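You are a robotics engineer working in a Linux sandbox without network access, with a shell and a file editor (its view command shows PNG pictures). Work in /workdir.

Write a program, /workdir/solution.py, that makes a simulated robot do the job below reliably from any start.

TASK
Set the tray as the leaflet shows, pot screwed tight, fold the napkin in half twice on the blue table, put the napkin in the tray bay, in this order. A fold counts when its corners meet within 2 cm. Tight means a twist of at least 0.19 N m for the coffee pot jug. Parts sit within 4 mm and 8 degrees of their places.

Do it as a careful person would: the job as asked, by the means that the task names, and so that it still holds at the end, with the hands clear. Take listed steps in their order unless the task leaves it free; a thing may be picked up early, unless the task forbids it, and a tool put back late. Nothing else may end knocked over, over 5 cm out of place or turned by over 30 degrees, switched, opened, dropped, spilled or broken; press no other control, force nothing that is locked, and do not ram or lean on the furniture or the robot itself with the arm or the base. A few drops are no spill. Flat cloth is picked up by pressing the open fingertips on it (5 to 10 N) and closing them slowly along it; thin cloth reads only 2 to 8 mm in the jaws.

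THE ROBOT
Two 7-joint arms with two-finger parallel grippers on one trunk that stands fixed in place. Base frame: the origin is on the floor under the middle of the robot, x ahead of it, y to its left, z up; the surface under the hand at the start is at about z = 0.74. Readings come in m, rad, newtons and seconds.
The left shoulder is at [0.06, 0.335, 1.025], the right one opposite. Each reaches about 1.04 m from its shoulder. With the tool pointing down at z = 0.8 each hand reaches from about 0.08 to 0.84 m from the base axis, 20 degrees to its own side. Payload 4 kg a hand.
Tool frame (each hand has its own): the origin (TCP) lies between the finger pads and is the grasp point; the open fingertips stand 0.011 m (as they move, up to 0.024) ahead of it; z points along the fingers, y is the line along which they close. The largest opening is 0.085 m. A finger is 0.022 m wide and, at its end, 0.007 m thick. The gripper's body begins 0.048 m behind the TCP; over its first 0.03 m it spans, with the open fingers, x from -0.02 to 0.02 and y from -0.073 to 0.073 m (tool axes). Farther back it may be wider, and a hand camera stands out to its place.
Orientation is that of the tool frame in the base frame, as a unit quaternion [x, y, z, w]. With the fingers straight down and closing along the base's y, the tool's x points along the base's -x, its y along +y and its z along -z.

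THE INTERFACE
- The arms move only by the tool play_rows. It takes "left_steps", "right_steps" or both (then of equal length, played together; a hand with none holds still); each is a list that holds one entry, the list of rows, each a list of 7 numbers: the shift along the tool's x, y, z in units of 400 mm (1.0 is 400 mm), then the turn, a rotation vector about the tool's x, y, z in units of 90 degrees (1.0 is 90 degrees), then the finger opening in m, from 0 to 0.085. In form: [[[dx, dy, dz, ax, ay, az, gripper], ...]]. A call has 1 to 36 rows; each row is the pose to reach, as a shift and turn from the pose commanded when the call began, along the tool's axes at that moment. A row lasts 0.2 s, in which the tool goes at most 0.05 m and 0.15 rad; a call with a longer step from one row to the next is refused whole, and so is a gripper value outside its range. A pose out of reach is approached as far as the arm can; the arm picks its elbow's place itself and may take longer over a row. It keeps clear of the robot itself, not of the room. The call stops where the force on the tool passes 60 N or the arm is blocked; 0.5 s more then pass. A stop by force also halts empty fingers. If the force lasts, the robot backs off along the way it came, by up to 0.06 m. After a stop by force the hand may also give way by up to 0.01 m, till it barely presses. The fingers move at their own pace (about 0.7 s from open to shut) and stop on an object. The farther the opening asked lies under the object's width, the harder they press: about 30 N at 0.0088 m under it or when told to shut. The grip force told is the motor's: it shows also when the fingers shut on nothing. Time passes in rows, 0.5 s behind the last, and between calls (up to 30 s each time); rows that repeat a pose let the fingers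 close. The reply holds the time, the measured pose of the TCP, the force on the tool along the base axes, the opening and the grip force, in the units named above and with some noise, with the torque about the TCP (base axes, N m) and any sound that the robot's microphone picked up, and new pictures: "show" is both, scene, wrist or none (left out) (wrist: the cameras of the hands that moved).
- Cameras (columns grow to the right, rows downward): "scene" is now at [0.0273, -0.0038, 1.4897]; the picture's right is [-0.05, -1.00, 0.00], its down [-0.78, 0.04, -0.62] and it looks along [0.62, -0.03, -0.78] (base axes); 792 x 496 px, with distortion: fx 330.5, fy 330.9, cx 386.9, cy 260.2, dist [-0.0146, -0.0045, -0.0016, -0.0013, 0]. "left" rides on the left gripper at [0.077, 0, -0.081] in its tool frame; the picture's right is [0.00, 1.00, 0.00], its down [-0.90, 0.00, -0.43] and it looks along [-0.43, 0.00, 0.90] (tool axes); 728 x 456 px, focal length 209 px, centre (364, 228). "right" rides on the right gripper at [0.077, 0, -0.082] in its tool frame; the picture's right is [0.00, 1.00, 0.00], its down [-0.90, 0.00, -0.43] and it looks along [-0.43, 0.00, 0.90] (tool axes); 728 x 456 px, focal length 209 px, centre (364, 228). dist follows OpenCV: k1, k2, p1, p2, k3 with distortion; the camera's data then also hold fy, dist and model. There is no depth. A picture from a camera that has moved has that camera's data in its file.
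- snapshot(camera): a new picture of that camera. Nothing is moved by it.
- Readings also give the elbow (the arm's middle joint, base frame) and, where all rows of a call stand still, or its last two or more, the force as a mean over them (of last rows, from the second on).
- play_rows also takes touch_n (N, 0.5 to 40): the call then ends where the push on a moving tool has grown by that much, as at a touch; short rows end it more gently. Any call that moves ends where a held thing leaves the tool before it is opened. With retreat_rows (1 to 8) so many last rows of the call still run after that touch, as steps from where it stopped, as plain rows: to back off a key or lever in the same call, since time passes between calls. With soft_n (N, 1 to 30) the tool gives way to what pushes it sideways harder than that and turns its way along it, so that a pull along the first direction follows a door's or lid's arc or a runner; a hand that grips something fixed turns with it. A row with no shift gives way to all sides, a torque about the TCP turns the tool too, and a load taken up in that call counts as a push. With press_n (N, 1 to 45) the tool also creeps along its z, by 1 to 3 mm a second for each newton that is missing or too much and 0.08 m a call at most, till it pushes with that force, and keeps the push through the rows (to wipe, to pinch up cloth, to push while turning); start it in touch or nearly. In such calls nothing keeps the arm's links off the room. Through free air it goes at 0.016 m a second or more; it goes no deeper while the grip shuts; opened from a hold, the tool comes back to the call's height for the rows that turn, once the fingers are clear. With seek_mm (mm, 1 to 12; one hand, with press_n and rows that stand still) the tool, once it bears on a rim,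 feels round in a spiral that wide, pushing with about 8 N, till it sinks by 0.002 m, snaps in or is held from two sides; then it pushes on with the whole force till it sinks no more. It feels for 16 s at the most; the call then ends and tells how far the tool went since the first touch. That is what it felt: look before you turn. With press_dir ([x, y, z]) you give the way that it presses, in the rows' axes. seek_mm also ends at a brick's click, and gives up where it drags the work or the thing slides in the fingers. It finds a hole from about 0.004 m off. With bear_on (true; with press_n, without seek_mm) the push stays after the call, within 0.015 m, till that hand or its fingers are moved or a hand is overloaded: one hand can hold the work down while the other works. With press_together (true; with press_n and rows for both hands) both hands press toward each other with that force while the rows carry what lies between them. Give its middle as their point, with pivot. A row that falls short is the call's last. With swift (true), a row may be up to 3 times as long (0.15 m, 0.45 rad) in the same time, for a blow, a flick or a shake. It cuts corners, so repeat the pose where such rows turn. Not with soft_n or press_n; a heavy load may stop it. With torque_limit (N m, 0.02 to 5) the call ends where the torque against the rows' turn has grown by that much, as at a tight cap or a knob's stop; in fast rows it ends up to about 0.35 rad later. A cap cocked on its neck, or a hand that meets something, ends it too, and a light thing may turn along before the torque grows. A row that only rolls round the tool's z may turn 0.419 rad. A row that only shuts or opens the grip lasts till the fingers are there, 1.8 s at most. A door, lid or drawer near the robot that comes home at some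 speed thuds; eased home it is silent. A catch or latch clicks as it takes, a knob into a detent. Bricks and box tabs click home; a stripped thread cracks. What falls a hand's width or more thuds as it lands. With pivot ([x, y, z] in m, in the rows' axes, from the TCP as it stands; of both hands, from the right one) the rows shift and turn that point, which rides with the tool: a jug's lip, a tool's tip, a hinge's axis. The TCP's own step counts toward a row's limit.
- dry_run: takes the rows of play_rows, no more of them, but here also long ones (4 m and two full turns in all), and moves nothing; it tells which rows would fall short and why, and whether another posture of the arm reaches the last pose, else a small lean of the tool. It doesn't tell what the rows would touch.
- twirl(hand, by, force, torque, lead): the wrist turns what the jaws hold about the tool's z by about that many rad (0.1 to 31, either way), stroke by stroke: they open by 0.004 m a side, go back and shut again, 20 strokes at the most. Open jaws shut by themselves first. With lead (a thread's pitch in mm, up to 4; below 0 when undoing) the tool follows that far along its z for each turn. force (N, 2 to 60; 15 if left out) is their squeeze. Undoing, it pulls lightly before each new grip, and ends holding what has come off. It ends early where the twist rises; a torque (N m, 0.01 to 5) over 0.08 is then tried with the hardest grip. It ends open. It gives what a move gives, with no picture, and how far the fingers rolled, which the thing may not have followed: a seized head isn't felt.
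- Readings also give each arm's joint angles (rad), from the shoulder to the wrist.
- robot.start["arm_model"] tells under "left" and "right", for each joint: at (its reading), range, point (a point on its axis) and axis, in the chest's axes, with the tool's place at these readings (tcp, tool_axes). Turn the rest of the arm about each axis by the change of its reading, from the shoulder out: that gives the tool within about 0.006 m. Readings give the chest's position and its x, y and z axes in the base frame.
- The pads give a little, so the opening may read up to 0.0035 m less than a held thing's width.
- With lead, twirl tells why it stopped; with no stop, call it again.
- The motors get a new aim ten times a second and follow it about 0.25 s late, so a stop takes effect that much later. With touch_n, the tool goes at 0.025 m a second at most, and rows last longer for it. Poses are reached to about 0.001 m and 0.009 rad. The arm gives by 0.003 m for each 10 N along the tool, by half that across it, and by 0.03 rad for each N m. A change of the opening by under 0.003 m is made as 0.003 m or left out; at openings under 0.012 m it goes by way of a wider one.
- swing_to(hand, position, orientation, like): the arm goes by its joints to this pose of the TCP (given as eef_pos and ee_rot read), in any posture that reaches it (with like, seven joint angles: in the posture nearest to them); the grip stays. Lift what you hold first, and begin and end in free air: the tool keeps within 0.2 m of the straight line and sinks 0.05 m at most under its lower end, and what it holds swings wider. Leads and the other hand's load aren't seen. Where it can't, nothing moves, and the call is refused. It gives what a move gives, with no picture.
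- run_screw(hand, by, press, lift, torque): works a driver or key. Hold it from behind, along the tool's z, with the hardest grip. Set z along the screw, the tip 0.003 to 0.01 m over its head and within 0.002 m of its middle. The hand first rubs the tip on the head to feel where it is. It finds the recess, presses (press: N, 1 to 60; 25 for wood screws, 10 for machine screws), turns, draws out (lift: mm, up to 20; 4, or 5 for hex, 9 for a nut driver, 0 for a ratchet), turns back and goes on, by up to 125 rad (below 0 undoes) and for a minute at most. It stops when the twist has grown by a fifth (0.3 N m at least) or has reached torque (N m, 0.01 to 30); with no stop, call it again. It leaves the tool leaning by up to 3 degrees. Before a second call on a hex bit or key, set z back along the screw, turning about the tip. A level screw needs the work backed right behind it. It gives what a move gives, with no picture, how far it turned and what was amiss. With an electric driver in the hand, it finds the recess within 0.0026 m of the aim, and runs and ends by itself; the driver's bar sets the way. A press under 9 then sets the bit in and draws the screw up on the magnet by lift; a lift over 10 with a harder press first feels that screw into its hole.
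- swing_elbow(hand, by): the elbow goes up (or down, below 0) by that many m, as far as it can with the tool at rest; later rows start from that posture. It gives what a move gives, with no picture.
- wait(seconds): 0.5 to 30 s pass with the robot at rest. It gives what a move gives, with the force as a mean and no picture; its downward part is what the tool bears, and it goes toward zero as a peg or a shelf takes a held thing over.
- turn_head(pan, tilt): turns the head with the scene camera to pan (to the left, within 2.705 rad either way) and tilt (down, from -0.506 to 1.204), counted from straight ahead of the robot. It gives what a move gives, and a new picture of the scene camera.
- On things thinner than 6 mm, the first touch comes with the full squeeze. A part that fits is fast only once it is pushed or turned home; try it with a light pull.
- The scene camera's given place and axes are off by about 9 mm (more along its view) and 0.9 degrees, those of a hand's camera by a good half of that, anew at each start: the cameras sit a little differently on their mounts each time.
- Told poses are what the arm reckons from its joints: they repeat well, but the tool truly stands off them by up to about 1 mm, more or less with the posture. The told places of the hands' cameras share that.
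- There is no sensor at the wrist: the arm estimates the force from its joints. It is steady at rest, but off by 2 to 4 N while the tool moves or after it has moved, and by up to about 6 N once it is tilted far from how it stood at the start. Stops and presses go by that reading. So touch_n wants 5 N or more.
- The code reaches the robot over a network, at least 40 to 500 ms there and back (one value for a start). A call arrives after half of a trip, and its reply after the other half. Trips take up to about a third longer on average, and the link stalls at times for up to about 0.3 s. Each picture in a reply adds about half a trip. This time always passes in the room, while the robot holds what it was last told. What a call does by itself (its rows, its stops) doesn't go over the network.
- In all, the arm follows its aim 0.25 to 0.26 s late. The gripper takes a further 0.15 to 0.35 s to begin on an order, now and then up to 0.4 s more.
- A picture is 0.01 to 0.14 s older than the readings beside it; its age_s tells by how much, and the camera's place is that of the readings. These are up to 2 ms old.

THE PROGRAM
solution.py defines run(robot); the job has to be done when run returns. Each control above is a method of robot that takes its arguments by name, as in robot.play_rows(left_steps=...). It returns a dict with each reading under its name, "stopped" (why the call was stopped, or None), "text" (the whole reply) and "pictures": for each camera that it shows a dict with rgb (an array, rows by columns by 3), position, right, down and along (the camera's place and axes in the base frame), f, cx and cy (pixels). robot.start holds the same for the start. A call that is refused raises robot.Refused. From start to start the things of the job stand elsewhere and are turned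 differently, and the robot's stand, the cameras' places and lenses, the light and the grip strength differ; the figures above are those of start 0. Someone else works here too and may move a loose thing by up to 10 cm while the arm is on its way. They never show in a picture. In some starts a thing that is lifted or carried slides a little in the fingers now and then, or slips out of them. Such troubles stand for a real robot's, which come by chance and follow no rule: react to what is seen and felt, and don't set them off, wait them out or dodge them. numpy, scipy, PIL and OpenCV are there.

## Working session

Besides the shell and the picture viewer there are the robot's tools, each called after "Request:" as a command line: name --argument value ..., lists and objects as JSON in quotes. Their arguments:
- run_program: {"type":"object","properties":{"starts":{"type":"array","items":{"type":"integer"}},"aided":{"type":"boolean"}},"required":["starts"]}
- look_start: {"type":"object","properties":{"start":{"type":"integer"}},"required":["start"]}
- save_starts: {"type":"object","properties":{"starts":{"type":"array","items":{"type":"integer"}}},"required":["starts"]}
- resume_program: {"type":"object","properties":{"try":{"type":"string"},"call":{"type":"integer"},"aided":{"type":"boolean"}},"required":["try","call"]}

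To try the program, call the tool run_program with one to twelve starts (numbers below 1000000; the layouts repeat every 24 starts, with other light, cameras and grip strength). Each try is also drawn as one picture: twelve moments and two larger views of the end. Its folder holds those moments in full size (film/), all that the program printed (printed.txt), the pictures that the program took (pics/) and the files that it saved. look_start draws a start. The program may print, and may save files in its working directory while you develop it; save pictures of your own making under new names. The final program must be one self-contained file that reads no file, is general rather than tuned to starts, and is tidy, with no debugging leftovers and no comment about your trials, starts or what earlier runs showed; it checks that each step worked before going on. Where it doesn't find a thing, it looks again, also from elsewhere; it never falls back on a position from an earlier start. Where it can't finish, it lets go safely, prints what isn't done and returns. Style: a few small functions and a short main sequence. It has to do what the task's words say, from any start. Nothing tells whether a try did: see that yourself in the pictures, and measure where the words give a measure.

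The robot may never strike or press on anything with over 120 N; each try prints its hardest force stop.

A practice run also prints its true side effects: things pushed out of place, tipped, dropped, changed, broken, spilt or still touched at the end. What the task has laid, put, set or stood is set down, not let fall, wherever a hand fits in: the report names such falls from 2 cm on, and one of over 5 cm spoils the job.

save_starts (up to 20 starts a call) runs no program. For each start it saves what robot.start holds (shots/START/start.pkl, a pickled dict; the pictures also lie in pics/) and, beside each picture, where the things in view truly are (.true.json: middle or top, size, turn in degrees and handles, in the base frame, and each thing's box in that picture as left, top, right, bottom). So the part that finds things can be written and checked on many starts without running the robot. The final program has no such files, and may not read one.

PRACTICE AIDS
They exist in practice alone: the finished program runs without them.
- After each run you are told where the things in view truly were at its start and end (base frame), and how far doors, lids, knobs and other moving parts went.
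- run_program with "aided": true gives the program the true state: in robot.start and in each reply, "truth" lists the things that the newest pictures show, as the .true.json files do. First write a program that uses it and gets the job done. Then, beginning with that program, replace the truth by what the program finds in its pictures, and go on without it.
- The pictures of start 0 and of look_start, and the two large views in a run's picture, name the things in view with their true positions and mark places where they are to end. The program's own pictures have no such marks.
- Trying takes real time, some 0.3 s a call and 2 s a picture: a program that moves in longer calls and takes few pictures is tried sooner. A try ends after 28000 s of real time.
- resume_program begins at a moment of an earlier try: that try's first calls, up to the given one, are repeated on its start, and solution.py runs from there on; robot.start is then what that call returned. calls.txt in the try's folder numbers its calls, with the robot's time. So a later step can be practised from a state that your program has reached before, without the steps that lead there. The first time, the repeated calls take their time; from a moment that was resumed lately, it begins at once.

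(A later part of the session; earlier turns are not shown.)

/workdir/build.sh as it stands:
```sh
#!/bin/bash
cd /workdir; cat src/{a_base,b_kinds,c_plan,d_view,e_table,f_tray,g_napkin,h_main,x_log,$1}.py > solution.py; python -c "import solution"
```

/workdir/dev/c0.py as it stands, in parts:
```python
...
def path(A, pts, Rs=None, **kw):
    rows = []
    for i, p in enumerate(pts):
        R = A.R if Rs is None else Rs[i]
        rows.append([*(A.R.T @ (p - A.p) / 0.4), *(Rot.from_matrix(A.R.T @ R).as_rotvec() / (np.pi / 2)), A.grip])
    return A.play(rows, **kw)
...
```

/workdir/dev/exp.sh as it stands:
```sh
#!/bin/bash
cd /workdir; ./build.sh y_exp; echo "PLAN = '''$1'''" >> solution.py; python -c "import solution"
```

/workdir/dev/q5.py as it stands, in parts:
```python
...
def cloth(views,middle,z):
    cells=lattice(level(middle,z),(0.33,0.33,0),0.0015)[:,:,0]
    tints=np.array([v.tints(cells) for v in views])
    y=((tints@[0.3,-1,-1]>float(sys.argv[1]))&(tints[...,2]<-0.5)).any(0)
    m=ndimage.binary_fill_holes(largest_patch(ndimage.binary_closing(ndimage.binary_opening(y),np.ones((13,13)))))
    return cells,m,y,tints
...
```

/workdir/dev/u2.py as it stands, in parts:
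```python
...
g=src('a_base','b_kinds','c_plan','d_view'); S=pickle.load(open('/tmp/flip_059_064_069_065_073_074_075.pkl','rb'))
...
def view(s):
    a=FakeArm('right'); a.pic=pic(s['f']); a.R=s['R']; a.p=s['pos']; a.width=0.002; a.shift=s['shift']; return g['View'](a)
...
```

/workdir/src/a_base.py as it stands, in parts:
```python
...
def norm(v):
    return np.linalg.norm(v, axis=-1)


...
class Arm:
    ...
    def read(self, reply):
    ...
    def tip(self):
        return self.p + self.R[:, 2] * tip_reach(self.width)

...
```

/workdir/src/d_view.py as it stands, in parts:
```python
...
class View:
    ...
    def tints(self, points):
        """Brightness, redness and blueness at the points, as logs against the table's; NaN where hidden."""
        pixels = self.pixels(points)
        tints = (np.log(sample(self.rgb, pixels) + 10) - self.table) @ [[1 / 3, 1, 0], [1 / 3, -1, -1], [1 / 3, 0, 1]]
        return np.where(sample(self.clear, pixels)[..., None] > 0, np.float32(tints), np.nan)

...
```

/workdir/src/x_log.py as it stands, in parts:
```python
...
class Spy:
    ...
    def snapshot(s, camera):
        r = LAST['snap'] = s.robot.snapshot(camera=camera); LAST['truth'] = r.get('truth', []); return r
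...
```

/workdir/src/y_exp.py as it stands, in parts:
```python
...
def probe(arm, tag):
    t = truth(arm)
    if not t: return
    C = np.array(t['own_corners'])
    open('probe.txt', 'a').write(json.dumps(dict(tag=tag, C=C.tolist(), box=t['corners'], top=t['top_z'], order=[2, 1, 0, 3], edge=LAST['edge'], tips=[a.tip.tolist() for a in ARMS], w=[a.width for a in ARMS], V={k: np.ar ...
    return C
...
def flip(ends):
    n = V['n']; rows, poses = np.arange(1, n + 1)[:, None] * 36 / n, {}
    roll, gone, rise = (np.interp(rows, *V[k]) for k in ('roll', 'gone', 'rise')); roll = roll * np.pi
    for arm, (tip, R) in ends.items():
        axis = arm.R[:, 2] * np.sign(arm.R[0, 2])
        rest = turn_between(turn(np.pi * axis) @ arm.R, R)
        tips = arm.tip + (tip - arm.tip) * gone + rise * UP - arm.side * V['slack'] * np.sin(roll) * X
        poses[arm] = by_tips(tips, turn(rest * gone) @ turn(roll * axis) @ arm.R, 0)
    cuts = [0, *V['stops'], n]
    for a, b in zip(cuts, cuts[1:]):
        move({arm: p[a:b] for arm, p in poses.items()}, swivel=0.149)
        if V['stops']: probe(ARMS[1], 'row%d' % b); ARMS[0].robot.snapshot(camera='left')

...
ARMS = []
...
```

```bash
cd /workdir && cat > dev/u3.py <<'EOF'
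import sys; sys.path.insert(0,'dev')
from u2 import *
rows=[]
for s in S:
    v=view(s); tip=s['tip']/1000
    cells=g['lattice'](g['level'](tip+[0.06,0.11,0],0.74+0.008),(0.07,0.05,0),0.001)[:,:,0]
    t=v.tints(cells); hid=np.isnan(t[...,0]); cloth=(t[...,2]<-0.25)
    ys=(cells[0,:,1]-tip[1])*1000; out=[]; lim=[]
    for i in range(10,141,20):
        seen=~hid[i]; c=ndimage.binary_opening(cloth[i-2:i+3].mean(0)>0.5,np.ones(3))
        out.append(ys[c].max() if c.any() else np.nan); lim.append(ys[seen].max() if seen.any() else np.nan)
    rows.append((s['slack'],s['cr']-s['tip'][1],s['f'][5:8]+' '+s['f'][14:18],out,lim,s['m'][1]-s['b'][1],s['tip'][1]-s['b'][1],s['have']))
for r in sorted(rows,key=lambda r:r[0]):
    print(r[2],'sl %2.0f cr %3.0f slide %3.0f tip %3.0f have %3.0f|'%(r[0],r[1],r[5],r[6],r[7]),' '.join('%3.0f%s'%(a,'*' if a>=b-1.5 else ' ') for a,b in zip(r[3],r[4])))
EOF
python dev/u3.py
```

```text
073 1219 sl 10 cr 121 slide -19 tip  15 have 286| 115  117  118  118  120  122  nan 
065 1205 sl 10 cr 133 slide   4 tip  16 have 288| 108*  97  105*  99  101*  95   97*
075 1253 sl 12 cr 131 slide  18 tip  32 have 288| 110* 110* 109* 102  107* 100  106*
059 1171 sl 12 cr 128 slide  -2 tip  16 have 286| 118* 118* 119* 120* 121* 122* 123*
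073 1205 sl 13 cr 129 slide  -2 tip  15 have 288| 108*  86  104*  89  100*  97*  89 
075 1253 sl 13 cr 127 slide  12 tip  33 have 288| 111* 110* 109* 103  107* 102  106*
075 1253 sl 14 cr 130 slide  18 tip  33 have 288| 110* 110* 109* 102  107* 100  106*
075 1253 sl 14 cr 132 slide   6 tip  15 have 288| 110* 109* 109* 101  107*  98  106*
075 1253 sl 14 cr 135 slide  16 tip  19 have 288| 110* 109* 109* 108* 107* 101  105*
075 1253 sl 14 cr 129 slide   4 tip  21 have 288| 110* 109* 109* 108* 107* 101  106*
073 1253 sl 15 cr 129 slide   1 tip  15 have 288| 111* 110* 109* 108* 107* 106* 105*
069 1205 sl 17 cr 124 slide  -8 tip  14 have 289| 108* 106* 105* 103*  95   94   98*
075 1219 sl 17 cr 120 slide -36 tip  -5 have 288| 115  116  117  118  119  119  nan 
059 2021 sl 18 cr 128 slide   1 tip  14 have 288| 122* 121* 120* 119* 118* 117* 116*
073 1251 sl 19 cr 126 slide   4 tip  20 have 286| 123* 122  119  116  113  112  109 
073 1229 sl 20 cr 126 slide  -3 tip  14 have 288| 112* 112* 111* 110* 109* 105  108*
075 1205 sl 20 cr 126 slide   8 tip  23 have 288| 108* 107* 107*  94   94   83  105*
069 1253 sl 20 cr 130 slide   4 tip  13 have 288| 111* 110* 108*  96  106* 104* 103*
073 1203 sl 20 cr 125 slide  -0 tip  16 have 287| 121* 125* 123  121  117  115  112 
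075 1234 sl 20 cr 122 slide -26 tip  -3 have 288| 121* 121* 120  117  115  110  107 
075 1203 sl 21 cr 123 slide  -8 tip  12 have 286| 121* 119  116  112  108  103   97 
075 1203 sl 21 cr 126 slide  -6 tip   8 have 286| 122* 122  119  115  110  105  100 
075 1234 sl 21 cr 121 slide  -4 tip  20 have 288| 120* 119  116  114  111  107  102 
075 1219 sl 21 cr 117 slide -20 tip  12 have 288| 114  115  116  116  117  117  nan 
069 1219 sl 21 cr 124 slide   1 tip  17 have 286| 125* 125  123  122  121  121  119 
074 1234 sl 21 cr 126 slide   3 tip  17 have 287| 120* 121* 121* 121* 119  116  114 
069 1258 sl 22 cr 126 slide   4 tip  16 have 287| 112* 113* 113* 114* 115* 116* 116*
075 1203 sl 22 cr 121 slide  -7 tip  16 have 286| 118  116  114  110  107  101   96 
069 1210 sl 22 cr 124 slide  -3 tip  15 have 287| 127* 127* 127  126  126  125  123 
065 1234 sl 22 cr 128 slide   6 tip  16 have 287| 121* 121* 122* 123* 120  116  113 
075 1205 sl 22 cr 125 slide   4 tip  20 have 288| 108* 107* 107*  94  106*  79  106*
069 1275 sl 22 cr 125 slide   2 tip  17 have 287| 119* 122* 124  121  118  114  107 
069 1251 sl 22 cr 125 slide   4 tip  18 have 286| 124* 125  122  119  116  113  110 
075 1218 sl 22 cr 123 slide   6 tip  23 have 285| 123* 124  120  116  111  108  106 
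074 1227 sl 23 cr 119 slide  -8 tip  18 have 286| 117  118  119  119  120  120  115 
075 1218 sl 23 cr 119 slide -16 tip   8 have 285| 120  120  117  115  111  109  106 
075 1234 sl 23 cr 118 slide -18 tip  12 have 288| 118  116  114  111  109  105  101 
073 1210 sl 23 cr 123 slide  -4 tip  15 have 288| 125* 126* 125  125  123  120  117 
075 1205 sl 23 cr 125 slide   5 tip  19 have 288| 108* 108* 107*  96  107*  91  106*
073 1234 sl 23 cr 123 slide  -1 tip  16 have 287| 121* 120* 119* 116  114  111  108 
075 1205 sl 23 cr 124 slide   4 tip  19 have 288| 108* 108* 107*  98  107*  89  106*
075 1203 sl 23 cr 121 slide -10 tip  11 have 286| 119  118  115  111  107  103   97 
075 1210 sl 23 cr 129 slide  16 tip  21 have 287| 126* 126  124  122  118  115  112 
075 1203 sl 23 cr 118 slide  -3 tip  24 have 286| 116  115  113  109  105  101   94 
075 1205 sl 24 cr 125 slide   3 tip  16 have 288| 108* 107* 107* 107* 107*  91  106*
075 1218 sl 24 cr 123 slide   4 tip  19 have 285| 123* 125  121  117  111  109  107 
075 1218 sl 24 cr 116 slide  -4 tip  25 have 285| 117  117  114  112  108  106  103 
075 1227 sl 24 cr 125 slide  12 tip  24 have 287| 125* 124  120  117  112  108  100 
075 1205 sl 25 cr 125 slide   7 tip  21 have 288| 108* 108* 108*  94  108*  81  107*
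075 1218 sl 25 cr 121 slide   0 tip  18 have 285| 123* 122  118  115  110  103   96 
064 1210 sl 25 cr 122 slide  -2 tip  17 have 288| 126* 126* 126  126  125  125  124 
075 1234 sl 26 cr 125 slide   5 tip  18 have 288| 121* 122* 123* 120  117  114  109 
075 1227 sl 26 cr 124 slide   6 tip  18 have 287| 125* 124  120  116  112  108  103 
064 1229 sl 26 cr 126 slide   4 tip  13 have 287| 112* 111* 110* 110* 109* 109* 105 
075 1218 sl 26 cr 117 slide -12 tip  14 have 285| 119  119  116  114  111  108  106 
059 2019 sl 26 cr 123 slide   3 tip  16 have 285| 112* 116* 119* 120  118  116  114 
074 1210 sl 26 cr 119 slide  -8 tip  15 have 288| 117  119  120  120  121  122  116 
074 1219 sl 27 cr 123 slide   2 tip  16 have 287| 124* 124  121  118  115  113  110 
075 1234 sl 28 cr 124 slide   3 tip  16 have 288| 120* 121* 122* 119  116  113  108 
075 1227 sl 28 cr 122 slide  14 tip  30 have 287| 123  122  118  114  111  108  102 
069 1234 sl 28 cr 123 slide   2 tip  16 have 288| 120* 121* 122* 120  117  114  110 
059 1162 sl 28 cr 119 slide  -7 tip  14 have 287| 115* 115* 116* 117* 118* 119* 120*
075 1219 sl 29 cr 119 slide  -4 tip  16 have 288| 123  123  123  123  122  122  nan 
069 1203 sl 29 cr 122 slide   3 tip  16 have 286| 123* 125  123  120  116  112  107 
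075 1243 sl 29 cr 115 slide -38 tip -11 have 286| 115  117  117  117  117  117  116 
059 2034 sl 29 cr 122 slide   4 tip  14 have 284| 117* 121* 119  116  112  107  102 
074 1218 sl 29 cr 122 slide   6 tip  19 have 286| 123* 123  119  116  111  108  103 
059 2035 sl 30 cr 123 slide   4 tip  15 have 286| 114* 115* 116* 117* 111  104   95 
073 1243 sl 30 cr 116 slide -12 tip  15 have 288| 119  121  121  121  119  118  116 
074 1243 sl 30 cr 122 slide   1 tip  15 have 287| 123* 124* 123  120  117  114  110 
075 1243 sl 31 cr 118 slide -41 tip -21 have 286| 117  119  120  121  121  120  119 
064 1234 sl 31 cr 123 slide   4 tip  16 have 288| 121* 122* 123* 121  117  113  109 
075 1243 sl 31 cr 116 slide  -6 tip  17 have 286| 119  120  119  118  117  116  113 
075 1210 sl 31 cr 130 slide  48 tip  45 have 287| 126* 127* 124  121  116  111  103 
075 1219 sl 31 cr 123 slide -30 tip -20 have 288| 123  121  124  125  125  124  nan 
075 1229 sl 32 cr 126 slide -20 tip -15 have 289| 111* 111* 110* 110* 109* 109* 106 
064 1227 sl 32 cr 118 slide   1 tip  16 have 284| 112  110  108  105  102   97   93 
074 1205 sl 32 cr 119 slide  -6 tip  14 have 289| 107* 106* 105* 104* 102*  73  100*
073 1227 sl 32 cr 118 slide  -2 tip  17 have 287| 120  120  118  116  113  112  111 
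065 1227 sl 33 cr 119 slide   1 tip  17 have 287| 114  111  108  106  102   98   94 
075 1234 sl 33 cr 119 slide -27 tip  -9 have 288| 121* 121* 119  117  114  112  109 
075 1203 sl 33 cr 120 slide   6 tip  19 have 286| 122* 122  119  116  111  106  101 
074 1203 sl 33 cr 120 slide   4 tip  17 have 286| 122* 123  121  119  115  112  107 
075 1219 sl 33 cr 118 slide -26 tip  -8 have 288| 117  118  119  119  119  119  nan 
075 1210 sl 33 cr 121 slide   4 tip  16 have 287| 124  124  122  121  118  115  111 
064 1219 sl 34 cr 121 slide   6 tip  17 have 288| 124* 123  121  118  114  110  105 
075 1243 sl 34 cr 120 slide -28 tip -15 have 286| 121  121  123  123  123  122  120 
064 1205 sl 34 cr 118 slide  -6 tip  11 have 287| 108* 107* 106* 106* 105* 104* 103*
074 1253 sl 34 cr 119 slide  -0 tip  15 have 289| 110* 110* 109* 108* 107* 107* 106*
059 2050 sl 34 cr 111 slide -14 tip  13 have 284| 114  116  117  117  117  115  114 
075 1229 sl 35 cr 112 slide -13 tip  17 have 289| 110  107  105  101   98   94   91 
075 1243 sl 35 cr 111 slide -20 tip  10 have 286| 114  114  114  113  111  110  108 
073 1258 sl 35 cr 120 slide   2 tip  15 have 288| 113* 115* 116* 117* 117* 113  107 
074 1229 sl 35 cr 120 slide  -1 tip  14 have 289| 111* 110* 110* 109* 108* 107* 106*
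069 1229 sl 35 cr 120 slide   4 tip  16 have 287| 112* 111* 111* 110* 109* 109* 105 
064 1203 sl 35 cr 121 slide   6 tip  14 have 285| 116  119  118  116  114  110  107 
075 1229 sl 36 cr 114 slide -24 tip   2 have 289| 111* 110* 108  104  101   97   94 
075 1227 sl 36 cr 120 slide  40 tip  50 have 287| 122  122  118  114  109  106  100 
075 1210 sl 37 cr 123 slide  28 tip  32 have 287| 126* 127* 125  123  119  117  114 
074 1251 sl 37 cr 113 slide  -5 tip  17 have 285| 117  119  117  114  110  107  101 
069 1227 sl 37 cr 115 slide  -2 tip  17 have 286| 109  109  107  106  104  101   98 
074 1258 sl 37 cr 117 slide  -2 tip  14 have 288| 112* 113* 114* 115* 115* 114  112 
075 1219 sl 38 cr 120 slide -24 tip -14 have 288| 121  120  122  121  121  120  nan 
065 1219 sl 39 cr 116 slide  -2 tip  16 have 288| 116  116  116  115  114  113  111 
073 1218 sl 39 cr 115 slide   0 tip  17 have 287| 113  113  110  108  105  101   98 
075 1227 sl 39 cr 121 slide  52 tip  59 have 287| 121  123  118  113  108  103   97 
069 1243 sl 39 cr 115 slide  -2 tip  16 have 287| 112  111  109  107  105  103  100 
064 1218 sl 39 cr 114 slide  -6 tip  15 have 287| 119  120  121  121  120  118  114 
075 1229 sl 40 cr 113 slide -31 tip  -8 have 289| 112* 111* 109  107  103  100   97 
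059 2026 sl 40 cr 116 slide   0 tip  15 have 287| 117  117  116  114  111  109  106 
075 1210 sl 40 cr 134 slide  86 tip  64 have 287| 127* 128* 124  120  113  107   99 
075 1227 sl 40 cr 123 slide  32 tip  32 have 287| 125* 123  121  118  114  108  104 
075 1243 sl 41 cr 108 slide -32 tip  -2 have 286| 113  115  115  115  114  112  110 
075 1229 sl 41 cr 116 slide   2 tip  17 have 289| 112* 111* 110* 108  106  104  101 
075 1229 sl 41 cr 116 slide   1 tip  16 have 289| 112* 111* 111* 109* 107  104  101 
075 1210 sl 56 cr 145 slide 160 tip 102 have 287| 160* 160* 160* 160* 160* 158  160*
```

```bash
cd /workdir && cat > dev/t14.py <<'EOF'
import sys, json, glob, numpy as np
def S(C): return np.linalg.norm(C[:,None]-C[None],axis=-1).max()
R=[]
for r in sys.argv[1:]:
    for d in sorted(glob.glob(f'runs/{r}_*')):
      try: P=[json.loads(l) for l in open(d+'/probe.txt')]
      except Exception: continue
      F=[p for p in P if p['tag'] in ('flip','look')]; s=[p for p in P if p['tag']=='scoop']; q=[p for p in P if p['tag']=='pat']
      if not F or not q: continue
      p=F[-1]; C=np.array(p['C'])*1000; m=C[1:3].mean(0); b=np.array(s[0]['C'])[1:3].mean(0)*1000
      cr=np.array(p['box'])[:,1].max()*1000; tip=np.array(p['tips'][1])*1000; t0=np.array(s[0]['tips'][1])*1000
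      T=np.array(q[0]['C'])*1000; m2=T[1:3].mean(0); cr2=np.array(q[0]['box'])[:,1].max()*1000
      R.append((cr-m[1],'%s %s len %3.0f slack %2.0f slide %3.0f top %2.0f edge %3.0f| after len %3.0f slide %3.0f c0 %3.0f %3.0f c3 %3.0f %3.0f b %3.0f %3.0f| S %2.0f %2.0f'%(d[5:8],d[-4:],cr-m[1],t0[1]-b[1]-(cr-m[1])-(cr-tip[1]),m[1]-b[1],p['top']*1000-740,p['edge']*1000,cr2-m2[1],m2[1]-m[1],*(T[0]-m2)[:2],*(T[3]-m2)[:2],*(T[1]-T[2])[:2],S(T),S(np.array(q[-1]['C'])*1000))))
for r in sorted(R): print(r[1])
EOF
python dev/t14.py 059 064 065 069
```

```text
064 1203 len 128 slack 35 slide   6 top 39 edge 454| after len 134 slide  -2 c0  -4  -4 c3   6 -12 b  -3   4| S 16 14
059 2026 len 131 slack 40 slide   0 top 40 edge 403| after len 130 slide  -2 c0  -2  -7 c3  -3 -12 b  -4   4| S 22 26
069 1229 len 132 slack 35 slide   4 top 40 edge 354| after len 134 slide  -2 c0   9  -2 c3  13 -14 b  -2   5| S 21 23
059 2034 len 132 slack 29 slide   4 top 41 edge 454| after len 135 slide  -0 c0  -7  -1 c3   4  -5 b  -2   4| S 18 14
064 1219 len 132 slack 34 slide   6 top 40 edge 403| after len 137 slide  -0 c0  -2   2 c3   8  -3 b  -3   4| S 17 11
059 2035 len 134 slack 30 slide   4 top 42 edge 403| after len 136 slide   0 c0   3   4 c3  14  -4 b  -2   3| S 18 16
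064 1227 len 134 slack 32 slide   1 top 42 edge 454| after len 134 slide   1 c0   0 -22 c3   3 -14 b  -2   3| S 24 21
069 1243 len 134 slack 39 slide  -2 top 44 edge 404| after len 134 slide  -1 c0   4 -28 c3  10 -16 b  -3   5| S 31 30
064 1234 len 134 slack 31 slide   4 top 41 edge 403| after len 136 slide   0 c0   7   2 c3  16  -5 b  -2   4| S 19 13
065 1219 len 134 slack 39 slide  -2 top 40 edge 404| after len 138 slide   0 c0   3 -17 c3   4  -6 b  -6   4| S 20 20
064 1218 len 134 slack 39 slide  -6 top 43 edge 454| after len 139 slide  -0 c0 -10   6 c3  -2   3 b  -5   4| S 15 18
069 1227 len 134 slack 37 slide  -2 top 46 edge 454| after len 134 slide  -5 c0  -1 -16 c3   5 -14 b  -4   5| S 23 28
064 1229 len 135 slack 26 slide   4 top 37 edge 355| after len 135 slide   0 c0   0   5 c3  12  -8 b  -1   4| S 17 18
065 1227 len 135 slack 33 slide   1 top 42 edge 454| after len 134 slide  -6 c0  -4  -6 c3  10  -8 b  -3   3| S 22 22
069 1203 len 135 slack 29 slide   3 top 47 edge 454| after len 138 slide  -0 c0  -4   2 c3   8  -2 b  -1   3| S 14 13
059 2019 len 136 slack 26 slide   3 top 43 edge 454| after len 139 slide  -0 c0  -4  -1 c3   6   1 b  -3   4| S 14 12
064 1205 len 136 slack 34 slide  -6 top 39 edge 355| after len 140 slide   0 c0 -10   6 c3  -4   2 b  -7   3| S 15 16
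069 1234 len 137 slack 28 slide   2 top 39 edge 404| after len 140 slide  -0 c0  -4   6 c3  10  -2 b  -3   5| S 16 13
059 2050 len 138 slack 34 slide -14 top 40 edge 403| after len 146 slide  -6 c0 -10  10 c3  -6   6 b  -3  -1| S 16 19
065 1234 len 138 slack 22 slide   6 top 39 edge 404| after len 141 slide   0 c0  -0   6 c3  12  -1 b  -5   4| S 16 16
069 1253 len 138 slack 20 slide   4 top 40 edge 354| after len 144 slide   0 c0   8  -4 c3  14   2 b  -3   5| S 18 18
069 1251 len 139 slack 22 slide   4 top 45 edge 454| after len 141 slide   0 c0  -2   2 c3   8   1 b  -3   2| S 13 10
069 1258 len 139 slack 22 slide   4 top 36 edge 404| after len 142 slide   0 c0  -2   8 c3   8  -0 b  -3   3| S 14 12
069 1275 len 140 slack 22 slide   2 top 42 edge 454| after len 142 slide   1 c0  -5   4 c3   7   2 b  -2   3| S 19 13
059 1162 len 140 slack 28 slide  -7 top 42 edge 406| after len 144 slide  -0 c0  -6   6 c3   2   6 b  -5   1| S 15 12
069 1219 len 140 slack 21 slide   1 top 44 edge 404| after len 144 slide   0 c0  -3  10 c3   4   4 b -10   7| S 16 14
064 1210 len 141 slack 25 slide  -2 top 42 edge 406| after len 145 slide   0 c0   1  -8 c3   3   3 b  -2   4| S 12 17
059 2021 len 142 slack 18 slide   1 top 34 edge 355| after len 144 slide   0 c0  -4   4 c3  -1   4 b  -2   5| S 14 10
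069 1210 len 142 slack 22 slide  -3 top 45 edge 404| after len 144 slide   0 c0   2 -10 c3   6  -2 b  -2   1| S 13 17
065 1205 len 145 slack 10 slide   4 top 32 edge 354| after len 148 slide  -0 c0  -2  -0 c3   4   8 b  -1   5| S 17 17
059 1171 len 146 slack 12 slide  -2 top 39 edge 403| after len 148 slide   0 c0  -5  -4 c3   4   4 b  -4   1| S 14 18
069 1205 len 147 slack 17 slide  -8 top 34 edge 354| after len 146 slide   0 c0  -8  18 c3   4   6 b  -5   3| S 24 20
```

```bash
cd /workdir
python - <<'EOF'
import re
s=open('/workdir/src/y_exp.py').read()
s=s.replace("probe(ARMS[1], 'row%d' % b); ARMS[0].robot.snapshot(camera='left')","probe(ARMS[1], 'row%d' % b)")
open('/workdir/src/y_exp.py','w').write(s)
EOF
dev/exp.sh "T=[0,3,12,25,28,33,35,36]; V.update(bay=1, stops=[25,29,33], gone=(T,[0,.07,.24,.45,.62,.926,.975,1]), rise=(T,[0,.04,.07,.08,.078,.014,.003,0]), R=[.004,-.005,.016], L=[.001,pick(.001,-.008),.016])"
```

```text
(no output)
```

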